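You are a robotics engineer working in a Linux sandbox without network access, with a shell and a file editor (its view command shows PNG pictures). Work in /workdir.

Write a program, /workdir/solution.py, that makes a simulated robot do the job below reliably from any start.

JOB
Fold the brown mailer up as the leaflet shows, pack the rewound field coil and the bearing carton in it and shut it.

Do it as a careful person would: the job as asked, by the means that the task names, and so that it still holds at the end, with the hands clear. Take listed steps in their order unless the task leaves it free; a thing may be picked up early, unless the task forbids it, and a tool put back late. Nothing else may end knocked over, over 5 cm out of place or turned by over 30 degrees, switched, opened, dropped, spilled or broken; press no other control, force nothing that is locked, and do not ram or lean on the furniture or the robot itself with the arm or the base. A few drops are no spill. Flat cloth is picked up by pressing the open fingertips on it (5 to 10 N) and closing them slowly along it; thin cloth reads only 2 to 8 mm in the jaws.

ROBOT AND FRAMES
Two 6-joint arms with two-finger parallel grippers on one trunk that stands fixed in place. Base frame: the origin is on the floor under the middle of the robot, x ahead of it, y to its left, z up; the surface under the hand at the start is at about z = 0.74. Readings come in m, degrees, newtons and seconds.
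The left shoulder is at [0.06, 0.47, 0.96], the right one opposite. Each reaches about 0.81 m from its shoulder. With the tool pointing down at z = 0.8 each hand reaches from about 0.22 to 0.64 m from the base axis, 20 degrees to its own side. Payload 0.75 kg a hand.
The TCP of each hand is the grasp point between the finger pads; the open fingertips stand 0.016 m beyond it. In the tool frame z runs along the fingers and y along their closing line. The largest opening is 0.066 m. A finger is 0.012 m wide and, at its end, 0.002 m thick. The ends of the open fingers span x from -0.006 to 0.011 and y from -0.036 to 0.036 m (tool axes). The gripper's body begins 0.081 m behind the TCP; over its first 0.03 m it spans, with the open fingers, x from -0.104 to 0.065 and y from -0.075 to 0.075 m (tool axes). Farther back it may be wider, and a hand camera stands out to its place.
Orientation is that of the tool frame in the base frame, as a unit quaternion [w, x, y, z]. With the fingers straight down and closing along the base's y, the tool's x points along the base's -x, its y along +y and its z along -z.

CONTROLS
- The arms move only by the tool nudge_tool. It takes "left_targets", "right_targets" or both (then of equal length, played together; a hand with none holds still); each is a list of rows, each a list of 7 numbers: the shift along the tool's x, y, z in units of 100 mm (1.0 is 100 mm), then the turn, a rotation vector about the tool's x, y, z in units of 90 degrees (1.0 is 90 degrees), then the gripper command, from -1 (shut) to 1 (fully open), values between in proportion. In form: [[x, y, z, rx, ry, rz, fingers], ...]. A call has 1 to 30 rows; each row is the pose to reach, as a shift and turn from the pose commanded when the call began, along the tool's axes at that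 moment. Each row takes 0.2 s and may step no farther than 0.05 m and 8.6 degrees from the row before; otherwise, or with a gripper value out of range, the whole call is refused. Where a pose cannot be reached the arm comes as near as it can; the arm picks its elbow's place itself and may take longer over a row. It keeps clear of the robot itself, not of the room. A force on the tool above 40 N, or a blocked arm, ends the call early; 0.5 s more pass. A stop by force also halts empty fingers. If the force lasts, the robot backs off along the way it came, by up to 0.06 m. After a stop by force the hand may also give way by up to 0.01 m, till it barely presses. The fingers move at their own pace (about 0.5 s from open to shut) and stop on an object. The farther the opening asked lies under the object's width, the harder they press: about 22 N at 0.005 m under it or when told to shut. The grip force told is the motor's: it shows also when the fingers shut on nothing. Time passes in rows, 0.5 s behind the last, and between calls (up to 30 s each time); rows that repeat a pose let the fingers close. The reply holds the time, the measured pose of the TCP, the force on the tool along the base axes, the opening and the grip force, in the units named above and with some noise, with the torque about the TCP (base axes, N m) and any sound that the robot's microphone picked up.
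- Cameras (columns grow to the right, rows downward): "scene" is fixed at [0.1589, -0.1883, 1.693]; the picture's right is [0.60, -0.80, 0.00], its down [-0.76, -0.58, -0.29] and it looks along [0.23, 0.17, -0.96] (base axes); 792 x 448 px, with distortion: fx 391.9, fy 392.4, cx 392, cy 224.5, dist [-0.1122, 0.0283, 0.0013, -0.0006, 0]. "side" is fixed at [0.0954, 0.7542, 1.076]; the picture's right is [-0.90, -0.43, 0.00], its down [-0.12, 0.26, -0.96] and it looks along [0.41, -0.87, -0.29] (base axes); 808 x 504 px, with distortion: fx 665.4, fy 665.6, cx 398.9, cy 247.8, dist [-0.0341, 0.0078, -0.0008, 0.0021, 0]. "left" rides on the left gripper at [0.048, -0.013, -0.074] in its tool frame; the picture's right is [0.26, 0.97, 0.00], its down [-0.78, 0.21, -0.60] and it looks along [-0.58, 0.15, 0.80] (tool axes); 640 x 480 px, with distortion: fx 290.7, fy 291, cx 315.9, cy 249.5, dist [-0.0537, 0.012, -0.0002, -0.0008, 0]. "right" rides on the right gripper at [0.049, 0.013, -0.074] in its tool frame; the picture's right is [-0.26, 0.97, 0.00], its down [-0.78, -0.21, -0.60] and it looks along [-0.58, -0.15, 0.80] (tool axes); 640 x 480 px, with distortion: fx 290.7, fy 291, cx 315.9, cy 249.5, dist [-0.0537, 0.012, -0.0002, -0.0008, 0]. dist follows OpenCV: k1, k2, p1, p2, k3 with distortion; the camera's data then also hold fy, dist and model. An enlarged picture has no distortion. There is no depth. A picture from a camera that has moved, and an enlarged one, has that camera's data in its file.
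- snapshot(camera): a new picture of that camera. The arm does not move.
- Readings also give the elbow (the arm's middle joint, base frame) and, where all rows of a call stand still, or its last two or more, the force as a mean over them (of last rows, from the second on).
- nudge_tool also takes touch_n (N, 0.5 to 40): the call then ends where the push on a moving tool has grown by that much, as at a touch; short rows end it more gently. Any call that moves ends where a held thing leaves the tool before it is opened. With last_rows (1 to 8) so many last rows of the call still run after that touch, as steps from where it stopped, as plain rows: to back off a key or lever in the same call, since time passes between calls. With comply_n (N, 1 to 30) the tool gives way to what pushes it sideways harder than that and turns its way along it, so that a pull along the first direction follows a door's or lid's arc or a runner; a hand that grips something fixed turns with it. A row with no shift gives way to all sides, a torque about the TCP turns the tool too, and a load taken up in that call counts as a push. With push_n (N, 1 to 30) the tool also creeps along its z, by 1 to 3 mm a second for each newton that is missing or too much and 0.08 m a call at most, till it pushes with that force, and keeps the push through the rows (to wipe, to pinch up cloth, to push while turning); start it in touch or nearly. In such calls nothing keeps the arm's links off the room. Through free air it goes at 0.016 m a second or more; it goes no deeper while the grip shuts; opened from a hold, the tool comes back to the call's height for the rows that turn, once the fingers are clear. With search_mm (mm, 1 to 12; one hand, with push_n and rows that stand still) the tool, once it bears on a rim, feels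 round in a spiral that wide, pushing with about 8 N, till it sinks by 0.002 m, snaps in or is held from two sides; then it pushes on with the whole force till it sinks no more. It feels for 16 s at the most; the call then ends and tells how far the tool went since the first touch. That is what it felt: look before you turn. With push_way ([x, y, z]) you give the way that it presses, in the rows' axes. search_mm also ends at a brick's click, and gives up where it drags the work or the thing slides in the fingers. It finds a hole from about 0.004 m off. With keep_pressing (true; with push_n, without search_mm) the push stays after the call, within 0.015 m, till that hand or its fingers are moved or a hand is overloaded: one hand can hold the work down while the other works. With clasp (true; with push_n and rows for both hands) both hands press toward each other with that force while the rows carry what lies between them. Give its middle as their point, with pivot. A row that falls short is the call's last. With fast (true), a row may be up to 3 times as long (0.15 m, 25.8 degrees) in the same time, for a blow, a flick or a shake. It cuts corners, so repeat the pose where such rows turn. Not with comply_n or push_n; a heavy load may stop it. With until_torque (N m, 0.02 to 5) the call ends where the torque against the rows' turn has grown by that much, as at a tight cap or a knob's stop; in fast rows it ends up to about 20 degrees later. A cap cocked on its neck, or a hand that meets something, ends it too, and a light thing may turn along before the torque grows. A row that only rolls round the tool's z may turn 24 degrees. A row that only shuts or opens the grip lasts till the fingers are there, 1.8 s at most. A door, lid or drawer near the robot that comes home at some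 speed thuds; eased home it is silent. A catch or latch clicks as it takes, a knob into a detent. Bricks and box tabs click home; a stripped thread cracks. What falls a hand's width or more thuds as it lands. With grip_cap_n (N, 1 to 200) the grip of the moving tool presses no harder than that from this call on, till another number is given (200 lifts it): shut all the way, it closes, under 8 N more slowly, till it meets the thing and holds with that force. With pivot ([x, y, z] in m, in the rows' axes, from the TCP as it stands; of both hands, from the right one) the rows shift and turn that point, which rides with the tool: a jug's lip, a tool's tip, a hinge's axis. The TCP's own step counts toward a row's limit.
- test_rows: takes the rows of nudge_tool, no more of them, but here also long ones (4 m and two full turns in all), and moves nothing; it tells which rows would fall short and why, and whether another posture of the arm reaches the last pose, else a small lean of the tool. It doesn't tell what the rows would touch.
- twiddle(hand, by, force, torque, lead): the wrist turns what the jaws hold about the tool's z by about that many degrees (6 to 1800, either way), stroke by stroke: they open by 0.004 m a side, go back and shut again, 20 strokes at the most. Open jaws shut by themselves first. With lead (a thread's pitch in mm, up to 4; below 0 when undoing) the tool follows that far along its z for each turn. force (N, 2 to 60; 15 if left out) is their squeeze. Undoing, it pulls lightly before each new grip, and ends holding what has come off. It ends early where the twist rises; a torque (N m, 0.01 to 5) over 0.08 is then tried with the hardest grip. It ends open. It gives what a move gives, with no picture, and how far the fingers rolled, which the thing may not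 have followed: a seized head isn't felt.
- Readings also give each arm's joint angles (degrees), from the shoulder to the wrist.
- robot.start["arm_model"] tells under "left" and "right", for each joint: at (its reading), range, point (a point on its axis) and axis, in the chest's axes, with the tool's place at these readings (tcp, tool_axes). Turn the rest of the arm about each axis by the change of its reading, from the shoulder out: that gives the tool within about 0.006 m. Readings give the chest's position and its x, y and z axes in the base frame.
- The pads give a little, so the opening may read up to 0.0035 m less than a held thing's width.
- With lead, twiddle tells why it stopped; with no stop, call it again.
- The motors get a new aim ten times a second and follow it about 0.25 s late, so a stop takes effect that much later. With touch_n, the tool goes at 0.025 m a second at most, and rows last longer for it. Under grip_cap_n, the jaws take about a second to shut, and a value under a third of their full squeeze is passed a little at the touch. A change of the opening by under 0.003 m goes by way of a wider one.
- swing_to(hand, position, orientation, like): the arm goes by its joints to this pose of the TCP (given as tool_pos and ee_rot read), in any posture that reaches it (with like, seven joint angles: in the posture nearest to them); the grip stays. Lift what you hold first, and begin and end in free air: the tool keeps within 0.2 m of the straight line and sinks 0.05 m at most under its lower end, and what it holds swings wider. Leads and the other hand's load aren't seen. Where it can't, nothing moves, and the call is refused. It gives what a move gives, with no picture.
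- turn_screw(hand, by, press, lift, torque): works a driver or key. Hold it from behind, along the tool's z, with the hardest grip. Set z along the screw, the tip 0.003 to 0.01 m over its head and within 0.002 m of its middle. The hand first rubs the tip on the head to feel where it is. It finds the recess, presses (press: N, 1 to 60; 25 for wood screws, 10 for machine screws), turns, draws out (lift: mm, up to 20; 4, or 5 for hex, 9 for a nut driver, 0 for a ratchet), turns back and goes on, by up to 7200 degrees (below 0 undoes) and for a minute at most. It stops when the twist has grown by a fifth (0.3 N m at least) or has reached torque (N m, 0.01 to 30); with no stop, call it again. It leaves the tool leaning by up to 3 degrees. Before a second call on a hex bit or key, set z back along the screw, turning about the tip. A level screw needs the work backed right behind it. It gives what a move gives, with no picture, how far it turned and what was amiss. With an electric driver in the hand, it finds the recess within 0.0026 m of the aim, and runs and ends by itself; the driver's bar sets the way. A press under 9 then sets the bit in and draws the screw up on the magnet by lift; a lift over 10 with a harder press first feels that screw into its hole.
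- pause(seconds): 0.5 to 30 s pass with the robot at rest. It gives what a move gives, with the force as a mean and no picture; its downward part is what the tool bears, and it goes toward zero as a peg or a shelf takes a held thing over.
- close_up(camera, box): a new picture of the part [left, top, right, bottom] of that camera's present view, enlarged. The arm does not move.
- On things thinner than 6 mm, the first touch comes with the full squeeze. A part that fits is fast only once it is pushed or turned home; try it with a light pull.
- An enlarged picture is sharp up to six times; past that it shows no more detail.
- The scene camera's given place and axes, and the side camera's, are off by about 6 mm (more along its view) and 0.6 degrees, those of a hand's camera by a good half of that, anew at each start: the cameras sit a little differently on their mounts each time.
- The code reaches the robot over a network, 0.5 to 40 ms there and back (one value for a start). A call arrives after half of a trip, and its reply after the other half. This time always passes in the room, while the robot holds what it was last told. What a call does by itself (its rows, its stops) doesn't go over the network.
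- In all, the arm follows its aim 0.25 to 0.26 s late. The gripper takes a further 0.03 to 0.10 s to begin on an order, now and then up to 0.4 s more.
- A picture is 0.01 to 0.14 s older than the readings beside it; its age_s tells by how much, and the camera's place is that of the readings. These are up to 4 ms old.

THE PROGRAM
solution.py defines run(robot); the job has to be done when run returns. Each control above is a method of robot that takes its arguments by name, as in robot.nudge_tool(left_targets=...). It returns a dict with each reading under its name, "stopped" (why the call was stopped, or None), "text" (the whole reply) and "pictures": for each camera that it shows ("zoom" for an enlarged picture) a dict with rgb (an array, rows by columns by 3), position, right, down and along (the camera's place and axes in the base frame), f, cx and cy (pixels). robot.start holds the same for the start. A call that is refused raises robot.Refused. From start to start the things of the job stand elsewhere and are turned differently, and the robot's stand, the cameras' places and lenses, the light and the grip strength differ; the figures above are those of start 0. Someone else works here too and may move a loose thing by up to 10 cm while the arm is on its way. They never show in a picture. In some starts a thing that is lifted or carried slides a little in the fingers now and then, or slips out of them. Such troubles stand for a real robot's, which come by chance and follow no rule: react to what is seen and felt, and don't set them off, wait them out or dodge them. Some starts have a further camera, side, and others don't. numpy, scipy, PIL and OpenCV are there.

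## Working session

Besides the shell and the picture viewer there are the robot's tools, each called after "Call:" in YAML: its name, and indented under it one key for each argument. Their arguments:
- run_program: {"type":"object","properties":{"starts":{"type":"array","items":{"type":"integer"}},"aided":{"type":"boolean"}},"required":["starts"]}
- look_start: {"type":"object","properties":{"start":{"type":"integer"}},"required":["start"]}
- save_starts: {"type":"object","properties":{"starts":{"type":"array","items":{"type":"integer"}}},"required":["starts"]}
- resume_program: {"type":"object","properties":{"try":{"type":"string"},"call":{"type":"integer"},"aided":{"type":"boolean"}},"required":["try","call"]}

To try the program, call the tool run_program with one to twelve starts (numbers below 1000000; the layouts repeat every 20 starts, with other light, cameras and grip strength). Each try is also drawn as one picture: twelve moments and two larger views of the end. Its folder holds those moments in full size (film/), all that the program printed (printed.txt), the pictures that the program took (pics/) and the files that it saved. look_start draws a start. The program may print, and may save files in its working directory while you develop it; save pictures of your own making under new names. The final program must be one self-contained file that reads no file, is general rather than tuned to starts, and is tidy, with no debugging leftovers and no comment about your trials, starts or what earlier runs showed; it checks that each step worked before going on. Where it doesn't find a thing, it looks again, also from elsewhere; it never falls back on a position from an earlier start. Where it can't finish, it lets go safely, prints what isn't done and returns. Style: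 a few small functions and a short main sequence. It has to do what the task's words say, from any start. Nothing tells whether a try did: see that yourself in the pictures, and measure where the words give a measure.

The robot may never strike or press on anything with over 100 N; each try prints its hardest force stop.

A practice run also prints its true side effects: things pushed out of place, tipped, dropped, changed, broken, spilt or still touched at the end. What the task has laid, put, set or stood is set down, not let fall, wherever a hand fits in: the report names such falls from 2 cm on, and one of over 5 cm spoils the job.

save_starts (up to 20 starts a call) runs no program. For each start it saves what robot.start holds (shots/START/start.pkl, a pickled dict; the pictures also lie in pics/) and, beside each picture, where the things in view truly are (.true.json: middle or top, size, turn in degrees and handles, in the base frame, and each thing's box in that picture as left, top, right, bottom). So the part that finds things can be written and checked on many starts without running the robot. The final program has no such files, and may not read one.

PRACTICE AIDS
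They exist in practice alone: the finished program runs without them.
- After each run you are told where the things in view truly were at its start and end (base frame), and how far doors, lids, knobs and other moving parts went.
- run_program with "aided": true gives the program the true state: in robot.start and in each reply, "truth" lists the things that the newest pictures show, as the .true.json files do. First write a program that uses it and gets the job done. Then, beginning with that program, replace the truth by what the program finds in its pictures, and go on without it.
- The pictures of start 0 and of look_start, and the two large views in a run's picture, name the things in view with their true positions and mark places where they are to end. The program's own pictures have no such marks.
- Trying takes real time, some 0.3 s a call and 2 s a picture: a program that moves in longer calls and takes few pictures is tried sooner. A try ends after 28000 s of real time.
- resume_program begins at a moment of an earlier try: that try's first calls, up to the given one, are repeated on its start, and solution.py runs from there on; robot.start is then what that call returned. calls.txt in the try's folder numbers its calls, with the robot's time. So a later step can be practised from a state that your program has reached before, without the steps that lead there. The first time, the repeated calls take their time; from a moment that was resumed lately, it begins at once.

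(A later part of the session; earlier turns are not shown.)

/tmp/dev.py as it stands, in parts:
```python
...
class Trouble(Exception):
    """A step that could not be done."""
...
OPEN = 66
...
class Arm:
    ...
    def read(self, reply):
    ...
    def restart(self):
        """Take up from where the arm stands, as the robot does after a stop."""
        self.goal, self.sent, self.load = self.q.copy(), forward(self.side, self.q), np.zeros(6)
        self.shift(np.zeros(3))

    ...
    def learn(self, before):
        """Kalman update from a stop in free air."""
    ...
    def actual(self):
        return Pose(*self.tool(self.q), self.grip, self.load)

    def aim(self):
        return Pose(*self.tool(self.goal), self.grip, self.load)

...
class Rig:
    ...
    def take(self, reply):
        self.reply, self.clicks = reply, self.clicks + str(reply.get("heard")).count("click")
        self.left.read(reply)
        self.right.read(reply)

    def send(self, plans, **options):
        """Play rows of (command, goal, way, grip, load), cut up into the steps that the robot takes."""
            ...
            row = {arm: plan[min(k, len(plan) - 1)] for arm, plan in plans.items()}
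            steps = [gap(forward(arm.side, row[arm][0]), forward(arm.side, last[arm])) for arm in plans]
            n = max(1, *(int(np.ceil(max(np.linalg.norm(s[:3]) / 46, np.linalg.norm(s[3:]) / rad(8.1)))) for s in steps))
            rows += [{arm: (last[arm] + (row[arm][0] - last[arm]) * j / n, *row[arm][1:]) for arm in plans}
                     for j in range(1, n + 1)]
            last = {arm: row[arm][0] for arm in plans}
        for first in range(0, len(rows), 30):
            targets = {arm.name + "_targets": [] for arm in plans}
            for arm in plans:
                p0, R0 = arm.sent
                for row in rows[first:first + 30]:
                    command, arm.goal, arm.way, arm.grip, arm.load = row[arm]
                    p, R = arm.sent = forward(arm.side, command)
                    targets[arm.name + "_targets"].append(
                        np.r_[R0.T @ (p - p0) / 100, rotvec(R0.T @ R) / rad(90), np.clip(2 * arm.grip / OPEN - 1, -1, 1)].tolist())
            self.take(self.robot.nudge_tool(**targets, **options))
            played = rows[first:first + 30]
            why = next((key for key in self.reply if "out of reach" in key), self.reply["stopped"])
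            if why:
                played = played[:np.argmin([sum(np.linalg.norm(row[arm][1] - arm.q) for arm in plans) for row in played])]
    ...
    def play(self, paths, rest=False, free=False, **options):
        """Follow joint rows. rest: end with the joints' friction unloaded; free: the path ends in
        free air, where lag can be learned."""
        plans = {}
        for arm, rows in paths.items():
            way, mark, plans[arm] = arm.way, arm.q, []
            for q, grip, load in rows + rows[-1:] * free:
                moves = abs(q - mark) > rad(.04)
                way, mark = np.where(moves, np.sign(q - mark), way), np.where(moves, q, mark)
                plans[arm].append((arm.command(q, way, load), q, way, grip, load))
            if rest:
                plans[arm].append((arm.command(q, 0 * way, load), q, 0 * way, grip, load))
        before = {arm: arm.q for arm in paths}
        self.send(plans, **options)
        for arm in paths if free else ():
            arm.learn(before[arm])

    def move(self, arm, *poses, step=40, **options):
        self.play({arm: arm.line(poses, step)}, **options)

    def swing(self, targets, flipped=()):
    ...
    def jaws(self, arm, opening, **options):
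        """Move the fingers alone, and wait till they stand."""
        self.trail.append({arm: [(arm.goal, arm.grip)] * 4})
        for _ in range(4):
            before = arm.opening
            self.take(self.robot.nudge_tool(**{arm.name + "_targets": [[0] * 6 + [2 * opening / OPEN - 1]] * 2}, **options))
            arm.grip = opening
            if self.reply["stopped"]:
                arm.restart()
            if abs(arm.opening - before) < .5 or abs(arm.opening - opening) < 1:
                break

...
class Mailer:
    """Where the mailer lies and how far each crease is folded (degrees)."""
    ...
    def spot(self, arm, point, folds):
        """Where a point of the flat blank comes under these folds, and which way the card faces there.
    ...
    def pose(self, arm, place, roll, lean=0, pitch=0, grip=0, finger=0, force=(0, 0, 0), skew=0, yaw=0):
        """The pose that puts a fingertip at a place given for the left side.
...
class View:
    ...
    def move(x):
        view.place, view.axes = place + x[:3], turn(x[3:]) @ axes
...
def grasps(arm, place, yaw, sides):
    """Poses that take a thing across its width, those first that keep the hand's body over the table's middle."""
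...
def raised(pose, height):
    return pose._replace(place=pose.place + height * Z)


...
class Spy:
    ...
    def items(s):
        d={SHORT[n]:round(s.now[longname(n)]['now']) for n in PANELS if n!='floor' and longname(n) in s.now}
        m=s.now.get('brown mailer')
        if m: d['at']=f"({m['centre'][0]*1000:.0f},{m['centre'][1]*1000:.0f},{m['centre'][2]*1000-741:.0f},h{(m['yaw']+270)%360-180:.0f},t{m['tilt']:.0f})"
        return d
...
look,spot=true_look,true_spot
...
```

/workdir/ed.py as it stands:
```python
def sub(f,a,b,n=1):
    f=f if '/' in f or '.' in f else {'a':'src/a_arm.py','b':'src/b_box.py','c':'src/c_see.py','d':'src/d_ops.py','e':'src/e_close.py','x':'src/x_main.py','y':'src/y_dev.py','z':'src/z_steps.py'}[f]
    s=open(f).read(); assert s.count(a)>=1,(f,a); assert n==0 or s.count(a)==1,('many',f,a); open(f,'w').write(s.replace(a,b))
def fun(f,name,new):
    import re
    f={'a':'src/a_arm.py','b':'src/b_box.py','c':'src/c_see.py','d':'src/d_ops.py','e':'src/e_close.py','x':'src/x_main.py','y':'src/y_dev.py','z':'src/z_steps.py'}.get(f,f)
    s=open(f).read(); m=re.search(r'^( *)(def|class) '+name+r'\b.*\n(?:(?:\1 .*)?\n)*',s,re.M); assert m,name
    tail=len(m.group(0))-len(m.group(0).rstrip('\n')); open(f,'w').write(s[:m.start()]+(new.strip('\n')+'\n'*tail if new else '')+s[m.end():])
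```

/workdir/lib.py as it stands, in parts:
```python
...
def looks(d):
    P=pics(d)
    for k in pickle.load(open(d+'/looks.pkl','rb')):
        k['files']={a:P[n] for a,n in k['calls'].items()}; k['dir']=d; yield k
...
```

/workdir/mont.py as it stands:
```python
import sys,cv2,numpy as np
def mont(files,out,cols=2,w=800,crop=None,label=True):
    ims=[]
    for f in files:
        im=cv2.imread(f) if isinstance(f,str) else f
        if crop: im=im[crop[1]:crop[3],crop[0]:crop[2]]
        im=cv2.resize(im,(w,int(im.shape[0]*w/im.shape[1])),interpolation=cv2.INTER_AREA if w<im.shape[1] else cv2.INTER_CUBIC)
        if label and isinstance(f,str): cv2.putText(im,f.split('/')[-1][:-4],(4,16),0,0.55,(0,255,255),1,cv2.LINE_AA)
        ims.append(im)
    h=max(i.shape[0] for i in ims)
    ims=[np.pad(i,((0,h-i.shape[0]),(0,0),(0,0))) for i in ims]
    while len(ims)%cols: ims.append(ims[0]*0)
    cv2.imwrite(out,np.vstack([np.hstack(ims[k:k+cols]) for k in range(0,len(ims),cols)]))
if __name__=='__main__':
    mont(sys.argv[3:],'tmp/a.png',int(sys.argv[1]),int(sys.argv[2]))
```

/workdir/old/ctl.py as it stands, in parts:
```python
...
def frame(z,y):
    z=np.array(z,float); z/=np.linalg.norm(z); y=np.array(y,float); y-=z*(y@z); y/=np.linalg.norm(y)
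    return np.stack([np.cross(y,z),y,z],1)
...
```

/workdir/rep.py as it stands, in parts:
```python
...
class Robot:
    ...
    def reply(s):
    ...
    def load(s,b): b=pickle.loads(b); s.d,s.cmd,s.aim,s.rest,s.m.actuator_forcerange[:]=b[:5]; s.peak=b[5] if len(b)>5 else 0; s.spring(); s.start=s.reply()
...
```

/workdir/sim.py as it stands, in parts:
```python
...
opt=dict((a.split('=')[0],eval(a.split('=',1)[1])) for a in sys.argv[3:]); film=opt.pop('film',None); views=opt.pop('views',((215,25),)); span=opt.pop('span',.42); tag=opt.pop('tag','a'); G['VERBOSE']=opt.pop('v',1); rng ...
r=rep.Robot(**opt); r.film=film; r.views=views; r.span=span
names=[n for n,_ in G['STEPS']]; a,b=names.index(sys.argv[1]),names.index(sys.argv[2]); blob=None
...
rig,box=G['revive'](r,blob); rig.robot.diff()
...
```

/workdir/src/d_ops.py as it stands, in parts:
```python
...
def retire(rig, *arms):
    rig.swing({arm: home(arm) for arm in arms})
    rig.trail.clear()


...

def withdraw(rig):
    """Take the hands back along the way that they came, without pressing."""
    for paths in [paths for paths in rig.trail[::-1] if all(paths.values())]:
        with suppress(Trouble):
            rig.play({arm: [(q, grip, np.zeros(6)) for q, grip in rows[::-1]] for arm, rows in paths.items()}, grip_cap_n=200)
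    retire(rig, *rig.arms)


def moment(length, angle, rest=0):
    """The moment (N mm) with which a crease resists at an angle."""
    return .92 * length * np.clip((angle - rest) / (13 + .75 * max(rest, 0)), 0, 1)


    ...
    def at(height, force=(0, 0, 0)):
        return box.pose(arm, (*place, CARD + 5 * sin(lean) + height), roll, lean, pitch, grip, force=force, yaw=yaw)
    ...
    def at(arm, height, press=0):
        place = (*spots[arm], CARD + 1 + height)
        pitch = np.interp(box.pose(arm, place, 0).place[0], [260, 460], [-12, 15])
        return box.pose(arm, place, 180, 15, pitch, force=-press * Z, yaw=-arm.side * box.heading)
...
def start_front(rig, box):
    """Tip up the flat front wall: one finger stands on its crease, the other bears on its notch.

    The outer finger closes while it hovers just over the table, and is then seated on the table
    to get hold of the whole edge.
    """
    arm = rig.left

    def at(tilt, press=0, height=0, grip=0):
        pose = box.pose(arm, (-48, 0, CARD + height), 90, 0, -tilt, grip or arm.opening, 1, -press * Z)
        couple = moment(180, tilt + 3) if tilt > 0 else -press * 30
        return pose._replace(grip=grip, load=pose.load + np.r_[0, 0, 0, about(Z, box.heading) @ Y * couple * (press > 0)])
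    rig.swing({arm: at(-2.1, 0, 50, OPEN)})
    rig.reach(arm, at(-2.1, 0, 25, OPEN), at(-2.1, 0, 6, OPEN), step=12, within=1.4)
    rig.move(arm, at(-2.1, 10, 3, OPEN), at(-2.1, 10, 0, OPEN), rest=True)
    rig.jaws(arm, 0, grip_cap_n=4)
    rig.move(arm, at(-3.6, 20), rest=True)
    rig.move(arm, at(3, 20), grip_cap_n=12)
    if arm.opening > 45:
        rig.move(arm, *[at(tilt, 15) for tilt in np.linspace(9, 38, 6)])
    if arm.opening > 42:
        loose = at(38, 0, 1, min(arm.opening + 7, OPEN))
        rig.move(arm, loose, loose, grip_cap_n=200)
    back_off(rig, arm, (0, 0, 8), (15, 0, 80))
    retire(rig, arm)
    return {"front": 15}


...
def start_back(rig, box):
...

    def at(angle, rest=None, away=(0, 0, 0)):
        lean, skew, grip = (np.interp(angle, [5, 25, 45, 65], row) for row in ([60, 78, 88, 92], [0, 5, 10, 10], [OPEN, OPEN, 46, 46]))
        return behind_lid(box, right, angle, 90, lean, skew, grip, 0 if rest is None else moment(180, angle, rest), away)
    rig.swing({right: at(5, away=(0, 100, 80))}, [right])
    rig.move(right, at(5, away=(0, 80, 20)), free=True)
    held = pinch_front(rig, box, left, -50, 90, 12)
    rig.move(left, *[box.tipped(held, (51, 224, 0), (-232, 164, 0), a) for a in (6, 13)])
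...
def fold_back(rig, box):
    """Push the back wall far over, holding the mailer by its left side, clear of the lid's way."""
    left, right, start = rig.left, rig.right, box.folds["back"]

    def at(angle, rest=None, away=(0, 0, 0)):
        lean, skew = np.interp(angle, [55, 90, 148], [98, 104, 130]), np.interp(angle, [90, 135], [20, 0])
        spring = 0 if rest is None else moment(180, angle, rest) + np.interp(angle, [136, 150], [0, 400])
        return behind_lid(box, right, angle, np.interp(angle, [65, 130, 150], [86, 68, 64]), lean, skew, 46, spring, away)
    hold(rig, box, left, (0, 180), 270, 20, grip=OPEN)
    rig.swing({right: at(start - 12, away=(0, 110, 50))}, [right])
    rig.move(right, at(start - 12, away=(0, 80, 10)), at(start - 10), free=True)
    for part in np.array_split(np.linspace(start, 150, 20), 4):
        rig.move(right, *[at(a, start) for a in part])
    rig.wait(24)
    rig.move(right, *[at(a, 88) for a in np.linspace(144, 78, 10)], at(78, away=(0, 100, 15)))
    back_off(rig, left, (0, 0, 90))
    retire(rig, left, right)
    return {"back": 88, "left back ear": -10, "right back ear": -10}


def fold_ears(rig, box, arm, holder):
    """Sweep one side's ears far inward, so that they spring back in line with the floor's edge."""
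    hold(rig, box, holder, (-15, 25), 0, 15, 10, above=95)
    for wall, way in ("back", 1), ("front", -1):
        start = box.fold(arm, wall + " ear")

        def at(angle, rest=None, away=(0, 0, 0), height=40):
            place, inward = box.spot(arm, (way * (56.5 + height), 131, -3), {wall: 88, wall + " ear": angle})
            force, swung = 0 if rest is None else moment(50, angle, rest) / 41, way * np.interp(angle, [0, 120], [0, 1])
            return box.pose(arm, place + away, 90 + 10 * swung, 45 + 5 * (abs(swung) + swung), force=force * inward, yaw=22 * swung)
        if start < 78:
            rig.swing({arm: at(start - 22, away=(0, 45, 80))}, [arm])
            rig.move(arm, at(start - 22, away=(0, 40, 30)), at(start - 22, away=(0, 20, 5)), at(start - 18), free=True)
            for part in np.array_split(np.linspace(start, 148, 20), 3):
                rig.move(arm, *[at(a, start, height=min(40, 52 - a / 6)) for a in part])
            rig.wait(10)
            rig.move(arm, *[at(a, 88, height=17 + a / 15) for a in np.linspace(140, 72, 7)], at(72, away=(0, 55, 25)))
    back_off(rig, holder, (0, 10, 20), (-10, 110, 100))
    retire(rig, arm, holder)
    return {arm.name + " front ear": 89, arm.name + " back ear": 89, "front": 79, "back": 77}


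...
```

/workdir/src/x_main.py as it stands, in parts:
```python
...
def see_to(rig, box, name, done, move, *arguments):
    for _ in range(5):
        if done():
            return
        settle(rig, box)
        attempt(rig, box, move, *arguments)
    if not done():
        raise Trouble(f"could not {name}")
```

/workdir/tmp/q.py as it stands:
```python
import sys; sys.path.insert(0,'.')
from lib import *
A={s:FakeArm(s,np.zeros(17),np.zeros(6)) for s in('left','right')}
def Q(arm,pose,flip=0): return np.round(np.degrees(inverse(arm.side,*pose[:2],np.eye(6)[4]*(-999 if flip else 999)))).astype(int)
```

```bash
cd /workdir; f=runs/051_start5/lines.txt; sed -n '/^21[2-6] /p;/^24[7-9] /p;/^25[0-9] /p' $f | cut -c1-130; python3 - <<'E'
import pickle,numpy as np
np.set_printoptions(precision=1,suppress=True,linewidth=170)
L={c[0]:c[3] for c in pickle.load(open('runs/051_start5/log.pkl','rb'))}
for n in (213,214,215,216,220,221,222,223): print(n,L[n]['left_joint angles'],L[n]['left_contact_force'])
for s in (4,8,12,13,5,19):
    k=pickle.load(open(f'runs/051_start{s}/looks.pkl','rb'))[0]; e=k['arms']['left'][0]; print(s,np.degrees(e[:6]),e[6:9],e[11:14])
E
grep -h -A4 "L[0-9]* tip(7[0-9],12[0-9],[34]" runs/051_start{4,8,12,13,19}/lines.txt | grep -v "^--\|t[0-9]* |" | cut -c1-100 | head -24
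```

```text
212 t398 L26 tip(86,164,121.8) e(0.5,-1.3,1.3) op0.0 | 
213 t399 L5 tip(81,122,40.6) e(-2.2,-0.4,0.0) op0.0 | lbe=-12
214 t401 L7 tip(40,131,40.9) e(3.5,5.3,-1.2) op0.0 | B=98 lbe=17 at=(355,42,1,h0,t0)
215 t403 L7 tip(37,107,41.1) e(19.9,17.1,2.3) op0.0 | B=93 lbe=48 at=(354,41,0,h0,t0)
216 t405 L6 tip(63,86,30.1) e(29.9,27.7,0.5) op0.0 | L=0 lbe=61 at=(358,38,0,h-3,t0)
247 t480 L26 tip(53,177,122.3) e(-0.6,0.9,0.7) op0.2 | 
248 t481 L5 tip(48,131,39.5) e(-2.3,-0.2,-2.2) op0.2 | 
249 t483 L7 tip(19,107,42.6) e(-2.2,-1.2,-0.2) op0.2 | lbe=74
250 t485 L7 tip(18,78,37.3) e(0.4,-0.7,1.1) op0.2 | lbe=112
251 t487 L6 tip(34,58,30.1) e(2.2,0.8,0.4) op0.2 | B=82 lbe=147
252 t498 | B=81 lbe=148
253 t500 L9 tip(22,162,66.0) e(2.0,0.4,-1.8) op0.2 | lbe=88
254 t501 L4 tip(-85,167,119.7) e(-0.2,0.8,-0.8) op0.2 | 
255 t503 L5 tip(-85,122,40.6) e(-2.0,-0.7,-0.0) op0.2 | 
256 t505 L7 tip(-35,124,43.4) e(0.8,-1.1,1.1) op0.2 | F=90 lfe=37
257 t507 L7 tip(-16,88,39.8) e(0.2,-1.0,1.0) op0.2 | F=89 lfe=100
258 t508 L6 tip(-23,63,31.9) e(8.6,5.2,2.1) op0.2 | F=84 B=83 lfe=134 lw=112
259 t519 | F=81 B=84 lfe=138 lw=114 at=(356,40,0,h-2,t0)
213 [25.2, 35.1, 0.0, 107.0, -113.9, -47.2, 57.8] [-7.0, 2.8, 4.8]
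214 [26.8, 29.7, 0.0, 122.1, -92.4, -42.8, 44.3] [10.9, -0.1, -7.5]
215 [33.8, 30.0, 0.0, 128.3, -57.5, -41.4, 31.4] [5.8, 8.4, 5.4]
216 [36.8, 34.5, 0.0, 123.2, -45.5, -40.0, 30.0] [-2.6, 16.6, 11.5]
220 [39.1, 21.5, 0.0, 140.1, -77.7, -40.1, 27.5] [-4.1, 3.8, 4.3]
221 [31.8, 25.5, 0.0, 128.6, -99.5, -44.7, 36.6] [-5.0, 2.6, 3.9]
222 [32.0, 32.2, 0.0, 114.5, -114.1, -50.9, 41.5] [-5.0, 10.6, 2.8]
223 [38.2, 35.2, 0.0, 110.2, -115.2, -51.0, 40.6] [1.7, 2.0, 4.0]
4 [-0.1  0.1  0.3  0.3 -0.9 -0.6] [-0.   0.1  1.5] [0.1 2.9 1.1]
8 [ 1.5 -0.3  0.8 -3.3 -0.3 -0.7] [ 0.6 -0.8 -0. ] [ 1.5 -0.8 -1. ]
12 [ 1.1  0.4  0.4 -0.8 -0.4  2.6] [0.5 0.9 3.1] [ 2.1 -1.   3.1]
13 [ 0.8 -0.1 -0.1 -2.4  1.7 -4.8] [0.3 0.2 1.3] [-7.6 -0.8  7.4]
5 [ 1.8  0.8 -0.4 -4.8  3.8  1.5] [0.6 3.6 1. ] [ 4.1  1.2 -2.2]
19 [ 0.   0.2 -0.2  0.  -0.1  4.7] [-0.2  1.1  1.6] [ 2.1 -0.4  4.6]
```

```bash
cd /workdir; python3 - <<'E'
from ed import *
sub('d','''        def at(angle, rest=None, away=(0, 0, 0), height=40):
            place, inward = box.spot(arm, (way * (56.5 + height), 131, -3), {wall: 88, wall + " ear": angle})
            force, swung = 0 if rest is None else moment(50, angle, rest) / 41, way * np.interp(angle, [0, 120], [0, 1])
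            return box.pose(arm, place + away, 90 + 10 * swung, 45 + 5 * (abs(swung) + swung), force=force * inward, yaw=22 * swung)
''','''        def at(angle, rest=None, away=(0, 0, 0)):
            height = np.interp(angle, [30, 75, 148], [low, 36, 27]) if rest != 88 else 17 + angle / 15
            place, inward = box.spot(arm, (way * (56.5 + height), 131, -3), {wall: 88, wall + " ear": angle})
            force, swung = 0 if rest is None else moment(50, angle, rest) / 41, np.interp(angle, [0, 120], [0, 1])
            return box.pose(arm, place + away, roll, 45 + lean * swung, force=force * inward, yaw=way * 22 * swung)
''')
sub('d','''    for wall, way in ("back", 1), ("front", -1):
''','''    for wall, way, low, roll, lean in ("back", 1, 20, OPT.get('rb',98), 10), ("front", -1, OPT.get('low',28), OPT.get('rf',110), 0):
''')
sub('d',"at(a, start, height=min(40, 52 - a / 6))","at(a, start)")
sub('d',"at(a, 88, height=17 + a / 15)","at(a, 88)")
sub('a','''        self.send(plans, **options)
        for arm in paths if free else ():
            arm.learn(before[arm])
''','''        self.send(plans, **options)
        for arm in paths:
            if free:
                arm.learn(before[arm])
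            elif np.linalg.norm(arm.actual().place - arm.aim().place) > 24:
                raise Trouble(f"something is in the {arm.name} hand's way")
''')
sub('a','''            if why:
                for arm in plans:
                    arm.restart()
''','''            if why:
                for arm in () if self.reply["stopped"] else plans:
                    arm.restart()
''')
sub('a','''        self.left.read(reply)
        self.right.read(reply)
''','''        for arm in self.arms:
            arm.read(reply)
            if reply["stopped"]:
                arm.restart()
''')
sub('a','''            if self.reply["stopped"]:
                arm.restart()
            if abs(arm.opening''','''            if abs(arm.opening''')
sub('d','[136, 150], [0, 400]','[136, 150], [0, 300]')
sub('d','''    if arm.opening > 45:
        rig.move(arm, *[at(tilt, 15) for tilt in np.linspace(9, 38, 6)])
    if arm.opening > 42:
        loose = at(38, 0, 1, min(arm.opening + 7, OPEN))
        rig.move(arm, loose, loose, grip_cap_n=200)
''','''    tilt, held = 3, arm.opening
    while tilt < 38 and 45 < arm.opening < held + 2.5:
        tilt += 12
        rig.move(arm, at(tilt - 6, 15), at(tilt, 15 - tilt / 20))
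    rig.move(arm, at(tilt, 0, 1.5))
    rig.move(arm, *[at(tilt, 0, 2, min(arm.opening + 7, OPEN))] * 2, grip_cap_n=200)
''')
fun('d','withdraw','''
def withdraw(rig):
    """Take the hands back along the way that they came, without pressing."""
    for paths in [paths for paths in rig.trail[::-1] if all(paths.values())]:
        with suppress(Trouble):
            rig.play({arm: [(q, grip, np.zeros(6)) for q, grip in rows[::-1]] for arm, rows in paths.items()}, grip_cap_n=200)
    for _ in range(3):
        with suppress(Trouble):
            return retire(rig, *rig.arms)
''')
E
grep -n "stopped" -m3 runs/049_start1/calls.txt; python3 - <<'E'
import pickle
L=pickle.load(open('/workdir/runs/051_start13/log.pkl','rb'))
print([ (c[1],'stopped' in c[3]) for c in L[:3]], [c[3]['stopped'] for c in L if c[0]==250])
E
S="set={'front':96,'back':100,'left front ear':-14,'left back ear':-16,'right front ear':-14,'right back ear':-16}"; for o in "rf=110 rb=98" "rf=120 rb=90"; do (timeout 550 python3 sim.py earsL earsL mu=.5 mc=.5 v=0 x=349 y=42 a=0 $o "$S" 2>&1 | cut -c1-330 | tail -4 > "tmp/r_$o.txt" ) & done; wait; cat tmp/r_rf*; rm tmp/r_rf*
```

```text
[('nudge_tool', True), ('snapshot', True), ('snapshot', True)] [None]
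  File "/tmp/dev.py", line 1190, in see_to
    raise Trouble(f"could not {name}")
Trouble: could not fold the left ears in
{'right-rail / tuck': 3.5, 'right wing / right-finger-1': 13.0, 'right front ear / right-finger1': 21.9, 'right front ear / right-finger-1': 30.7, 'lid / right-rail': 4.6, 'right wing / right-rail': 5.3, 'right-finger1 / table': 16.5, 'back / left-cube': 11.4, 'back / left-finger-1': 3.1, 'left-finger1 / lid': 0.9, 'left-finger1
  File "/tmp/dev.py", line 1190, in see_to
    raise Trouble(f"could not {name}")
Trouble: could not fold the left ears in
{'right-rail / tuck': 3.5, 'right wing / right-finger-1': 13.0, 'right front ear / right-finger1': 21.9, 'right front ear / right-finger-1': 30.7, 'lid / right-rail': 4.6, 'right wing / right-rail': 5.3, 'right-finger1 / table': 16.5, 'back / left-cube': 11.4, 'back / left-finger-1': 3.1, 'left-finger1 / lid': 0.9, 'left-finger1
```

```bash
cd /workdir; sed -i 's/    for _ in range(5):\n        if done/XX/' src/x_main.py; python3 - <<'E'
from ed import *
sub('x','''    for _ in range(5):
        if done():''','''    for _ in range(OPT.get('tries',5)):
        if done():''')
E
S="set={'front':85,'back':88,'left front ear':-10,'left back ear':-10}"; for o in "rf=110 rb=98" "rf=120 rb=90"; do (timeout 550 python3 sim.py earsL earsL mu=.5 mc=.5 v=1 tries=1 x=349 y=42 a=0 $o "$S" 2>&1 | cut -c1-330 | tail -24 > "tmp/r_$o.txt" ) & done; wait; cat tmp/r_rf=110* | cut -c1-250; tail -4 tmp/r_rf=120*;  rm tmp/r_rf*; grep -n "set" rep.py | head -5 | cut -c1-220
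```

```text
66 t178 L5 tip(-28,119,34.5) e(-0.0,-0.1,-0.0) op-1.0 | 
67 t180 L7 tip(-17,91,36.4) e(-0.1,0.4,-0.0) op-1.0 | lfe=95
68 t182 L7 tip(-12,82,29.9) e(8.3,11.1,-2.8) op-1.0 | B=82 lfe=105 lw=0 at=(355,38,0,h-2,t0)
69 t184 L6 tip(-18,74,24.7) e(13.5,16.2,-4.5) op-1.1 | B=84 lfe=118 lw=4 at=(356,37,1,h-3,t0)
70 t194 | F=77 B=86 lfe=120 lw=3 at=(356,36,1,h-3,t0)
71 t196 L9 tip(-20,162,63.0) e(0.1,0.2,-0.2) op-1.0 | F=76 lfe=71 lw=1 at=(357,36,0,h-3,t0)
72 t198 R6 tip(-22,-135,104.2) e(0.4,-0.2,-0.1) op-1.0 | at=(357,36,1,h-3,t0)
73 t204 L26 tip(-10,234,144.4) e(-0.1,-0.1,0.0) op66.0 R26 tip(4,-271,144.3) e(-0.1,-0.1,-0.1) op66.0 | B=85
-- look 73 earsL (357,36,-3) F=76 B=85 lfe=71 lbe=85 lw=1
74 t207 R14 tip(-15,-25,99.3) e(-0.2,0.1,0.0) op-1.0 | 
75 t208 R4 tip(-15,-25,11.4) e(-0.2,0.1,0.1) op-1.0 | 
76 t209 R3 tip(-16,-26,3.9) e(-0.9,-1.3,-0.3) op-1.1 | at=(357,36,0,h-3,t0)
77 t210 R1 tip(-16,-26,3.9) e(-1.0,-1.3,-0.3) op-1.1 | 
78 t216 L26 tip(-30,165,113.8) e(-0.0,0.0,-0.0) op-1.0 | B=84
79 t217 L5 tip(-28,118,34.6) e(-0.1,-0.1,-0.0) op-1.0 | 
80 t219 L7 tip(-16,91,36.4) e(0.0,0.5,0.0) op-1.0 | lfe=95
81 t221 L7 tip(-13,83,29.5) e(8.1,12.2,-3.2) op-1.0 | F=77 B=82 lfe=104 lw=0
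82 t223 L6 tip(-18,75,24.4) e(13.5,17.5,-4.9) op-1.1 | B=84 lfe=116 lw=4 at=(358,35,1,h-3,t0)
83 t233 | F=76 B=85 lfe=118 at=(359,35,1,h-4,t0)
84 t235 L9 tip(-20,162,63.1) e(0.2,0.3,-0.2) op-1.0 | F=75 B=86 lfe=71 lw=1 at=(359,35,0,h-4,t0)
85 t237 R6 tip(-19,-136,104.2) e(0.4,-0.2,-0.1) op-1.0 | at=(359,35,1,h-4,t0)
86 t242 L26 tip(-18,236,144.4) e(-0.1,-0.1,0.0) op66.0 R26 tip(6,-269,144.3) e(-0.1,-0.1,-0.1) op66.0 | B=85
-- look 86 earsL (359,35,-4) F=75 B=85 lfe=71 lbe=85 lw=1
{'floor / right-finger1': 17.1, 'floor / right-finger-1': 5.5, 'left back ear / left-finger-1': 3.4, 'left back ear / left-finger1': 3.4, 'left front ear / left-finger1': 2.3, 'left wing / left-rail': 5.6, 'left front ear / left-finger-1': 2.7, 'fron
85 t237 R6 tip(-19,-136,104.2) e(0.4,-0.2,-0.1) op-1.0 | at=(359,35,1,h-4,t0)
86 t242 L26 tip(-18,236,144.4) e(-0.1,-0.1,0.0) op66.0 R26 tip(6,-269,144.3) e(-0.1,-0.1,-0.1) op66.0 | B=85
-- look 86 earsL (359,35,-4) F=75 B=85 lfe=71 lbe=85 lw=1
{'floor / right-finger1': 17.1, 'floor / right-finger-1': 5.5, 'left back ear / left-finger-1': 3.4, 'left back ear / left-finger1': 3.4, 'left front ear / left-finger1': 2.3, 'left wing / left-rail': 5.6, 'left front ear / left-finger-1': 2.7, 'front / left-finger1': 6.6, 'front l / left-finger1': 9.5, 'front / left-finger-1': 
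52:<asset>{"".join(A)}</asset><worldbody>{W}</worldbody><actuator>{act}</actuator><equality>{eq}</equality>
66:        for n,v in P.get('set',{}).items():
```

```bash
cd /workdir; python3 - <<'E'
from ed import *
sub('d','''            force, swung = 0 if rest is None else moment(50, angle, rest) / 41, np.interp(angle, [0, 120], [0, 1])
            return box.pose(arm, place + away, roll, 45 + lean * swung, force=force * inward, yaw=way * 22 * swung)
''','''            roll, lean, yaw = (np.interp(angle, [0, 85, 135], row) for row in hand)
            return box.pose(arm, place + away, roll, lean, force=inward * (0 if rest is None else moment(50, angle, rest) / 41), yaw=yaw)
''')
sub('d','''    for wall, way, low, roll, lean in ("back", 1, 20, OPT.get('rb',98), 10), ("front", -1, OPT.get('low',28), OPT.get('rf',110), 0):
''','''    for wall, way, low, *hand in (("back", 1, 20, (90, 97, 100), (45, 52, 55), (0, 16, 22)),
                                  ("front", -1, 36, (90, OPT.get('rf',50), OPT.get('rf',50)), (43, 45, 45), (0, -3, -20))):
''')
E
S="set={'front':85,'back':88,'left front ear':-10,'left back ear':-10}"; for o in "rf=50" "rf=62"; do (timeout 550 python3 sim.py earsL earsL mu=.5 mc=.5 v=1 tries=1 x=349 y=42 a=0 $o "$S" 2>&1 | cut -c1-330 | tail -22 > "tmp/r_$o.txt" ) & done; wait; cat tmp/r_rf=50* | cut -c1-290; tail -3 tmp/r_rf=62*;  rm tmp/r_rf*; grep -n "OPT" sim.py | cut -c1-50
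```

```text
9 t15 R1 tip(-16,-27,3.9) e(-0.6,-1.5,-0.3) op-1.1 | 
10 t20 L27 tip(82,167,100.5) e(-0.3,-0.4,-0.1) op-1.0 | 
11 t22 L5 tip(81,124,21.3) e(0.9,0.2,0.6) op-1.0 | lbe=-7
12 t24 L7 tip(46,133,27.2) e(11.2,8.2,1.4) op-1.2 | B=97 lbe=17 at=(353,33,1,h-3,t0)
13 t26 L7 tip(21,91,36.7) e(4.2,2.7,0.6) op-1.1 | B=92 lbe=97 at=(353,33,0,h-3,t0)
14 t28 L6 tip(34,59,30.1) e(2.2,1.6,0.7) op-1.0 | B=80 lbe=147
15 t38 | at=(352,33,0,h-3,t0)
16 t40 L9 tip(20,162,62.6) e(0.0,-0.1,-0.1) op-1.0 | lbe=86
17 t41 L4 tip(-84,167,116.5) e(-0.5,-0.4,-0.1) op-1.0 | 
18 t43 L5 tip(-82,124,36.5) e(-0.7,-0.0,-0.2) op-1.0 | 
19 t44 L7 tip(-36,125,37.2) e(-1.1,0.8,-1.0) op-1.1 | F=93 B=79 lfe=35
20 t46 L7 tip(-17,89,36.1) e(-0.5,0.4,0.0) op-1.1 | F=92 lfe=99
21 t48 L6 tip(-31,59,29.4) e(0.4,1.1,0.0) op-1.0 | F=82 lfe=143
22 t58 | B=80 at=(353,33,0,h-3,t0)
23 t60 L9 tip(-20,162,63.7) e(0.3,0.1,-0.1) op-1.0 | F=81 lfe=84
24 t62 R6 tip(-18,-135,104.2) e(0.2,-0.0,-0.1) op-1.0 | at=(353,33,1,h-3,t0)
25 t68 L25 tip(-18,239,144.3) e(-0.4,-0.2,-0.1) op66.0 R25 tip(12,-265,144.3) e(-0.2,0.0,-0.1) op66.0 | 
-- look 25 earsL (353,33,-3) F=81 B=80 lfe=84 lbe=86
== earsL 59s q4>1 F=81 B=80 lfe=84 lbe=86 at=(353,33,1,h-3,t0) 
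    floor / R-f1 17.1; floor / R-f-1 5.6; L back ear / L-f-1 5.3; L back ear / L-f1 3.6; L front ear / L-f1 3.5; L front ear / L-f-1 1.6 
    near: R-rail / tuck 10@10; L front ear / L-rail 10@38; front l / L-rail 12@38
    low: left [403, 276, 45] right None
    floor / R-f1 17.1; floor / R-f-1 5.6; L back ear / L-f-1 5.3; L back ear / L-f1 3.6; L front ear / L-f1 3.5; L front ear / L-f-1 1.6 
    near: R-rail / tuck 10@10; L front ear / L-rail 10@38; front l / L-rail 12@38
    low: left [403, 276, 45] right None
6:opt=dict((a.split('=')[0],eval(a.split('=',1)[1]
```

```bash
cd /workdir; sed -n '60,135p' rep.py | grep -n "seen\|contact\|def " | cut -c1-240
```

```text
6:        s.aim=d.ctrl.copy(); s.hq=[m.joint(n).qposadr[0] for n in PANELS if n!='floor']; s.rest=np.zeros(len(s.hq)); s.seen={}; s.near={}; s.shots=[]; s.q4=180; s.film=None
12:    def spring(s):
17:    def step(s,T,to=None):
27:                g=[m.geom(i).name for i in d.contact[c].geom]
29:                    F=np.zeros(6); mujoco.mj_contactForce(m,d,c,F); key=' / '.join(sorted(x.split(' pad')[0] if x[:5]!='floor' else 'floor' for x in g)); s.seen[key]=max(s.seen.get(key,0),F[0])
30:                    if any(w in key for w in('rail','cube','motor','d405','wrist')) and d.contact[c].dist*1000<s.near.get(key,(99,))[0]: s.near[key]=(d.contact[c].dist*1000,d.time)
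37:    def reply(s):
41:            r.update({n+'_tool_pos':p/1000,n+'_ee_rot':np.roll(Rot.from_matrix(R).as_quat(),1),n+'_joint angles':np.insert(np.degrees(q)*[-sd,1,1,-sd,1,-sd],2,0),n+'_opening':2*d.joint(n+'g1').qpos[0],n+'_contact_force':[0,0,0],n+'_grip_
48:    def nudge_tool(s,left_targets=None,right_targets=None,grip_cap_n=None,**kw):
61:    def pause(s,seconds): s.step(seconds); return s.reply()
62:    def snapshot(s,camera): return dict(s.reply(),pictures={camera:None})
63:    def save(s): return pickle.dumps((s.d,s.cmd,s.aim,s.rest,s.m.actuator_forcerange.copy(),s.peak))
64:    def load(s,b): b=pickle.loads(b); s.d,s.cmd,s.aim,s.rest,s.m.actuator_forcerange[:]=b[:5]; s.peak=b[5] if len(b)>5 else 0; s.spring(); s.start=s.reply()
65:    def shot(s,tag='',views=((200,25),),size=420,span=.42):
```

```bash
cd /workdir; cat > tmp/con.py <<'E'
# print all card contacts after each call: python3 tmp/con.py lo hi <sim args>
import sys; sys.path.insert(0,'.')
import rep,mujoco,numpy as np
lo,hi=int(sys.argv[1]),int(sys.argv[2]); del sys.argv[1:3]; old=rep.Robot.nudge_tool; N=[0]
def new(s,**k):
    r=old(s,**k); N[0]+=1
    if lo<=N[0]<=hi:
        m,d=s.m,s.d
        for c in range(d.ncon):
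            F=np.zeros(6); mujoco.mj_contactForce(m,d,c,F)
            g=[m.geom(i).name for i in d.contact[c].geom]
            if F[0]>.25 and 'table' not in g and not any(x.startswith('floor') for x in g): print('   ',g,round(F[0],1),np.round(d.contact[c].pos*1000-[349,42,740]),np.round(d.contact[c].frame[:3],2))
    if N[0]>hi: sys.exit()
    return r
rep.Robot.nudge_tool=new
exec(open('sim.py').read())
E
sed -i 's/np.array_split(np.linspace(start, 148, 20), 3)/np.array_split(np.linspace(start, 148, 20), OPT.get("n",3))/' src/d_ops.py; sed -i "s/^r=rep.Robot(\*\*opt)/G['OPT'].update(opt); r=rep.Robot(**opt)/" sim.py
S="set={'front':85,'back':88,'left front ear':-10,'left back ear':-10}"; python3 tmp/con.py 11 15 earsL earsL mu=.5 mc=.5 v=1 tries=1 n=10 x=349 y=42 a=0 "$S" 2>&1 | tail -22 | cut -c1-150
```

```text
2 t5 L4 tip(70,173,94.5) e(0.3,0.4,0.1) op66.0 R4 tip(70,-213,94.4) e(-0.1,-0.1,0.0) op66.0 | B=86 at=(353,33,1,h-3,t0)
3 t6 L5 tip(-20,202,174.4) e(-0.4,-0.5,-0.0) op66.0 R5 tip(-20,-242,174.4) e(-0.2,0.1,-0.0) op66.0 | at=(354,33,1,h-3,t0)
4 t7 L3 tip(10,233,144.2) e(0.0,0.2,-0.2) op66.0 R3 tip(10,-273,144.4) e(0.5,-0.7,-0.0) op66.0 | 
5 t8 L2 tip(10,233,144.2) e(0.0,0.2,-0.2) op66.0 R2 tip(10,-273,144.4) e(-0.0,-0.1,-0.0) op66.0 | 
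-- look 5  (354,33,-3) F=85 B=86 lfe=-10 lbe=-10
6 t12 R14 tip(-16,-24,99.5) e(-1.0,0.6,0.2) op-1.0 | 
7 t13 R4 tip(-15,-25,11.6) e(0.2,0.1,0.3) op-1.0 | 
8 t14 R3 tip(-16,-27,3.9) e(-0.6,-1.5,-0.3) op-1.1 | B=85 at=(354,33,0,h-3,t0)
9 t15 R1 tip(-16,-27,3.9) e(-0.6,-1.5,-0.3) op-1.1 | 
10 t20 L27 tip(82,167,100.5) e(-0.3,-0.4,-0.1) op-1.0 | 
    ['left back ear', 'left-finger-1'] 0.3 [ 81. 128.  45.] [0.94 0.22 0.27]
11 t22 L5 tip(81,124,21.3) e(0.9,0.2,0.6) op-1.0 | lbe=-7
    ['left back ear', 'left-finger-1'] 0.9 [ 64. 125.  48.] [0.94 0.22 0.27]
12 t23 L2 tip(63,130,21.8) e(0.1,-0.7,0.5) op-1.1 | B=90 lbe=7
    ['left back ear', 'left-finger-1'] 1.1 [ 52. 125.  47.] [0.92 0.31 0.24]
13 t24 L2 tip(50,130,21.8) e(-0.6,-1.0,0.1) op-1.1 | B=95 lbe=17 at=(354,33,1,h-3,t0)
    ['left back ear', 'left outer'] 5.9 [ 52. 125.   3.] [-0. -0. -1.]
    ['left back ear', 'left-finger-1'] 2.9 [ 50. 129.  44.] [0.89 0.39 0.23]
14 t25 L2 tip(48,131,24.6) e(7.7,4.1,1.9) op-1.1 | B=97 at=(353,33,1,h-3,t0)
    ['left back ear', 'left outer'] 6.2 [ 50. 125.   3.] [ 0.   -0.01 -1.  ]
    ['left back ear', 'left-finger-1'] 4.2 [ 47. 129.  44.] [0.86 0.47 0.21]
15 t26 L2 tip(44,132,29.8) e(13.4,11.5,0.8) op-1.2 | L=1 lbe=19 at=(353,34,1,h-3,t0)
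```

```bash
cd /workdir; python3 - <<'E'
from ed import *
sub('d','''("back", 1, 20, (90, 97, 100), (45, 52, 55), (0, 16, 22))''','''("back", 1, 20, (90, 90, 97, 100), (48, 48, 52, 55), (-38, -22, 12, 22))''')
sub('d','''(90, OPT.get('rf',50), OPT.get('rf',50)), (43, 45, 45), (0, -3, -20))''','''(90, 75, 50, 50), (43, 44, 45, 45), (0, 0, -3, -20))''')
sub('d','np.interp(angle, [0, 85, 135], row) for row in hand','np.interp(angle, [0, 35, 85, 135], row) for row in hand')
E
S="set={'front':85,'back':88,'left front ear':-10,'left back ear':-10}"; python3 tmp/con.py 11 20 earsL earsL mu=.5 mc=.5 v=1 tries=1 n=10 x=349 y=42 a=0 "$S" 2>&1 | tail -22 | cut -c1-150; K=3 python3 tmp/reach.py "[(340,42,-4),(358,42,4)]" "(6,8)"
```

```text
8 t14 R3 tip(-16,-27,3.9) e(-0.6,-1.5,-0.3) op-1.1 | B=85 at=(354,33,0,h-3,t0)
9 t15 R1 tip(-16,-27,3.9) e(-0.6,-1.5,-0.3) op-1.1 | 
10 t21 L30 tip(153,88,163.3) e(-0.1,-0.2,0.0) op-1.0 | 
11 t23 L7 tip(83,167,100.6) e(-0.1,-0.1,-0.0) op-1.0 | 
12 t24 L5 tip(79,122,21.0) e(-1.4,-2.4,0.3) op-1.0 | 
    ['left back ear', 'left-finger-1'] 0.7 [ 72. 129.  44.] [ 0.99  0.08 -0.08]
13 t25 L2 tip(62,131,21.0) e(-0.4,-0.3,-0.3) op-1.1 | lbe=2
    ['left back ear', 'left-finger-1'] 1.5 [ 61. 115.  25.] [ 0.98  0.21 -0.05]
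14 t26 L2 tip(51,130,21.7) e(0.5,-0.8,0.0) op-1.1 | B=87 lbe=15
    ['left back ear', 'left-finger-1'] 1.5 [ 51. 113.  27.] [ 0.89  0.45 -0.04]
15 t27 L2 tip(41,127,22.8) e(1.7,0.2,0.2) op-1.1 | lbe=30 at=(354,33,1,h-3,t0)
    ['left back ear', 'left-finger-1'] 1.5 [ 41. 109.  32.] [ 0.74  0.67 -0.03]
16 t28 L2 tip(31,123,27.7) e(1.1,2.3,-1.2) op-1.1 | lbe=46 at=(354,33,0,h-3,t0)
    ['left back ear', 'left-finger-1'] 1.4 [ 33. 100.  38.] [ 0.52  0.85 -0.02]
17 t29 L2 tip(23,114,33.6) e(0.8,2.5,-1.4) op-1.1 | lbe=62
    ['left back ear', 'left-finger-1'] 1.5 [30. 90. 41.] [ 0.26  0.97 -0.02]
18 t30 L2 tip(19,103,37.0) e(1.6,2.6,-1.0) op-1.1 | B=85 lbe=78 at=(353,33,0,h-3,t0)
    ['left back ear', 'left-finger-1'] 1.5 [28. 76. 41.] [-0.06  1.    0.01]
19 t31 L2 tip(18,90,36.8) e(1.7,1.2,0.7) op-1.0 | lbe=97
    ['left back ear', 'left-finger1'] 0.7 [31. 65. 39.] [-0.34  0.94  0.04]
    ['left back ear', 'left-finger-1'] 0.9 [30. 65. 39.] [-0.34  0.94  0.04]
20 t32 L2 tip(21,78,34.7) e(2.0,1.4,0.7) op-1.0 | lbe=113
                          (340,42,-4)             (358,42,4)
fold_ears    1      18l2@14 s9r@2 w33     21l2@14 s4l@14 w32
fold_ears   -1    18r2@14 s-4r@14 w21      8r2@14 s21l@2 w23
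```

```bash
cd /workdir; python3 - <<'E'
from ed import *
sub('d','OPT.get("n",3)','3'); sub('d','("front", -1, 36,','("front", -1, 38,'); sub('d','[low, 36, 27]','[low, 38, 27]')
E
python3 - <<'E'
exec(open('tmp/q.py').read())
a=A['right']
for p,y in (((542,-239),-84),((270,-252),-122)):
    for g in grasps(a,np.r_[p,740.],y,2): print(p,Q(a,g),Q(a,raised(g,110)))
box=Mailer((349,42,740),0)
for v in (-28,28): print([Q(a,box.pose(a,(8,v+s,8+h),0,0,12)) for h,s in((100,190-v),(90,0),(0,0))])
for s in (4,8,12,13,19):
    print(s,[l for l in open(f'runs/051_start{s}/lines.txt') if 'coil' in l or 'carton' in l][:1])
import json
for s in range(20):
    T=json.load(open(glob.glob(f'shots/{s}/pics/*scene.true.json')[0])); T=T if isinstance(T,list) else T.get('things',T.get('truth'))
    print(s,[(t['name'][:3],round(t['centre'][0]*1000),round(t['centre'][1]*1000),round(t['yaw'])) for t in T if t['name'] in('rewound field coil','bearing carton')],end='; ')
E
sed -n '/== sideR/,/== carton/p' runs/051_start12/lines.txt | cut -c1-90 | sed -n 2,16p
```

```text
(542, -239) [ 30  55  60 -12  70 -61] [ 30  46  55 -11  84 -64]
(542, -239) [21 49 73 14 56 97] [ 21  39  69  12  70 101]
(270, -252) [ 48  26 121  -3  45  -8] [ 48  10 117  -2  65  -9]
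(270, -252) [ 44  16 141  15  12 152] [ 44  -5 137   5  37 162]
[array([  52,   20,  104,  -12,   50, -120]), array([  65,   64,   25,  -11,   86, -115]), array([  65,   68,   33,  -11,   74, -112])]
[array([  52,   20,  104,  -12,   50, -120]), array([  63,   45,   60,  -11,   69, -114]), array([  63,   53,   63,  -13,   59, -111])]
4 ['-- look 376 coil (348,44,1) F=89 B=90 lfe=90 lbe=90 lw=2 lo=90 lt=79 li=100 rfe=90 rbe=90 rw=1 ro=90 rt=87 ri=90\n']
8 ['-- look 351 coil (351,53,0) F=91 B=84 lfe=90 lbe=90 lw=1 lo=90 lt=83 li=96 rfe=90 rbe=90 ro=90 rt=90 ri=90\n']
12 ['-- look 378 coil (358,41,-0) F=89 B=90 lfe=90 lbe=90 lw=1 lo=90 lt=81 li=98 rfe=90 rbe=90 rw=2 ro=90 rt=82 ri=90\n']
13 ['-- look 428 coil (352,43,2) F=88 B=91 lfe=90 lbe=90 lw=1 lo=90 lt=81 li=98 rfe=90 rbe=90 rw=1 ro=90 rt=90 ri=90\n']
19 ['-- look 389 coil (357,46,3) F=90 B=84 lfe=90 lbe=90 lw=1 lo=90 lt=81 li=98 rfe=90 rbe=90 rw=3 ro=90 rt=90 ri=90\n']
0 [('rew', 471, -202, -18), ('bea', 356, -248, -115)]; 1 [('rew', 356, -258, 170), ('bea', 528, -261, -93)]; 2 [('rew', 318, -228, -27), ('bea', 516, -270, 117)]; 3 [('rew', 310, -239, 51), ('bea', 452, -216, -142)]; 4 [('rew', 370, -232, -41), ('bea', 576, -221, 27)]; 5 [('rew', 477, -209, -117), ('bea', 218, -255, 61)]; 6 [('rew', 389, -285, -169), ('bea', 453, -202, 5)]; 7 [('rew', 549, -237, 142), ('bea', 314, -246, 126)]; 8 [('rew', 544, -228, -84), ('bea', 383, -321, 1)]; 9 [('rew', 416, -328, -153), ('bea', 573, -227, -112)]; 10 [('rew', 321, -271, -28), ('bea', 548, -238, 106)]; 11 [('rew', 378, -264, 74), ('bea', 498, -265, -146)]; 12 [('rew', 327, -199, -5), ('bea', 461, -206, 80)]; 13 [('rew', 484, -219, 115), ('bea', 246, -235, 39)]; 14 [('rew', 521, -225, -3), ('bea', 347, -245, -27)]; 15 [('rew', 442, -240, 140), ('bea', 226, -240, 171)];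 16 [('rew', 349, -248, -16), ('bea', 624, -226, 38)]; 17 [('rew', 321, -257, 3), ('bea', 431, -251, 37)]; 18 [('rew', 536, -235, 105), ('bea', 399, -268, -93)]; 19 [('rew', 274, -252, -120), ('bea', 387, -237, -105)]; 358 t690 R14 tip(-27,-255,115.8) e(0.1,0.1,0.8) op65.9 | 
361 t691 R2 tip(-27,-255,86.4) e(-0.0,-0.1,1.4) op65.9 | 
362 t692 R3 tip(-28,-256,27.3) e(-1.1,-0.6,0.3) op65.9 | 
363 t693 R2 tip(-27,-256,5.6) e(-0.4,-0.2,0.6) op65.9 | 
364 t695 R2 tip(-27,-255,5.3) e(0.1,0.4,0.3) op45.2 | 
365 t696 R2 tip(-27,-255,5.3) e(0.1,0.4,0.3) op45.2 | 
366 t697 R4 tip(-28,-254,102.5) e(-0.8,1.1,-2.6) op45.2 | 
367 t703 R26 tip(8,-189,107.3) e(0.3,1.3,-0.7) op45.2 | 
368 t705 R7 tip(9,28,93.4) e(1.3,0.3,-4.6) op45.7 | 
369 t706 R2 tip(11,30,109.2) e(2.7,1.7,11.1) op45.4 | 
370 t707 R2 tip(7,23,80.1) e(-0.9,-4.3,-17.9) op45.4 | 
371 t708 R2 tip(7,27,89.0) e(-1.2,-0.7,-8.9) op45.4 | 
372 t710 R7 tip(8,29,17.9) e(0.3,1.0,10.9) op45.6 | 
373 t710 R2 tip(8,27,6.1) e(-0.1,-0.7,-0.9) op53.3 | 
374 t713 R10 tip(8,-94,137.7) e(-0.3,-1.8,-0.3) op53.3 | 
```

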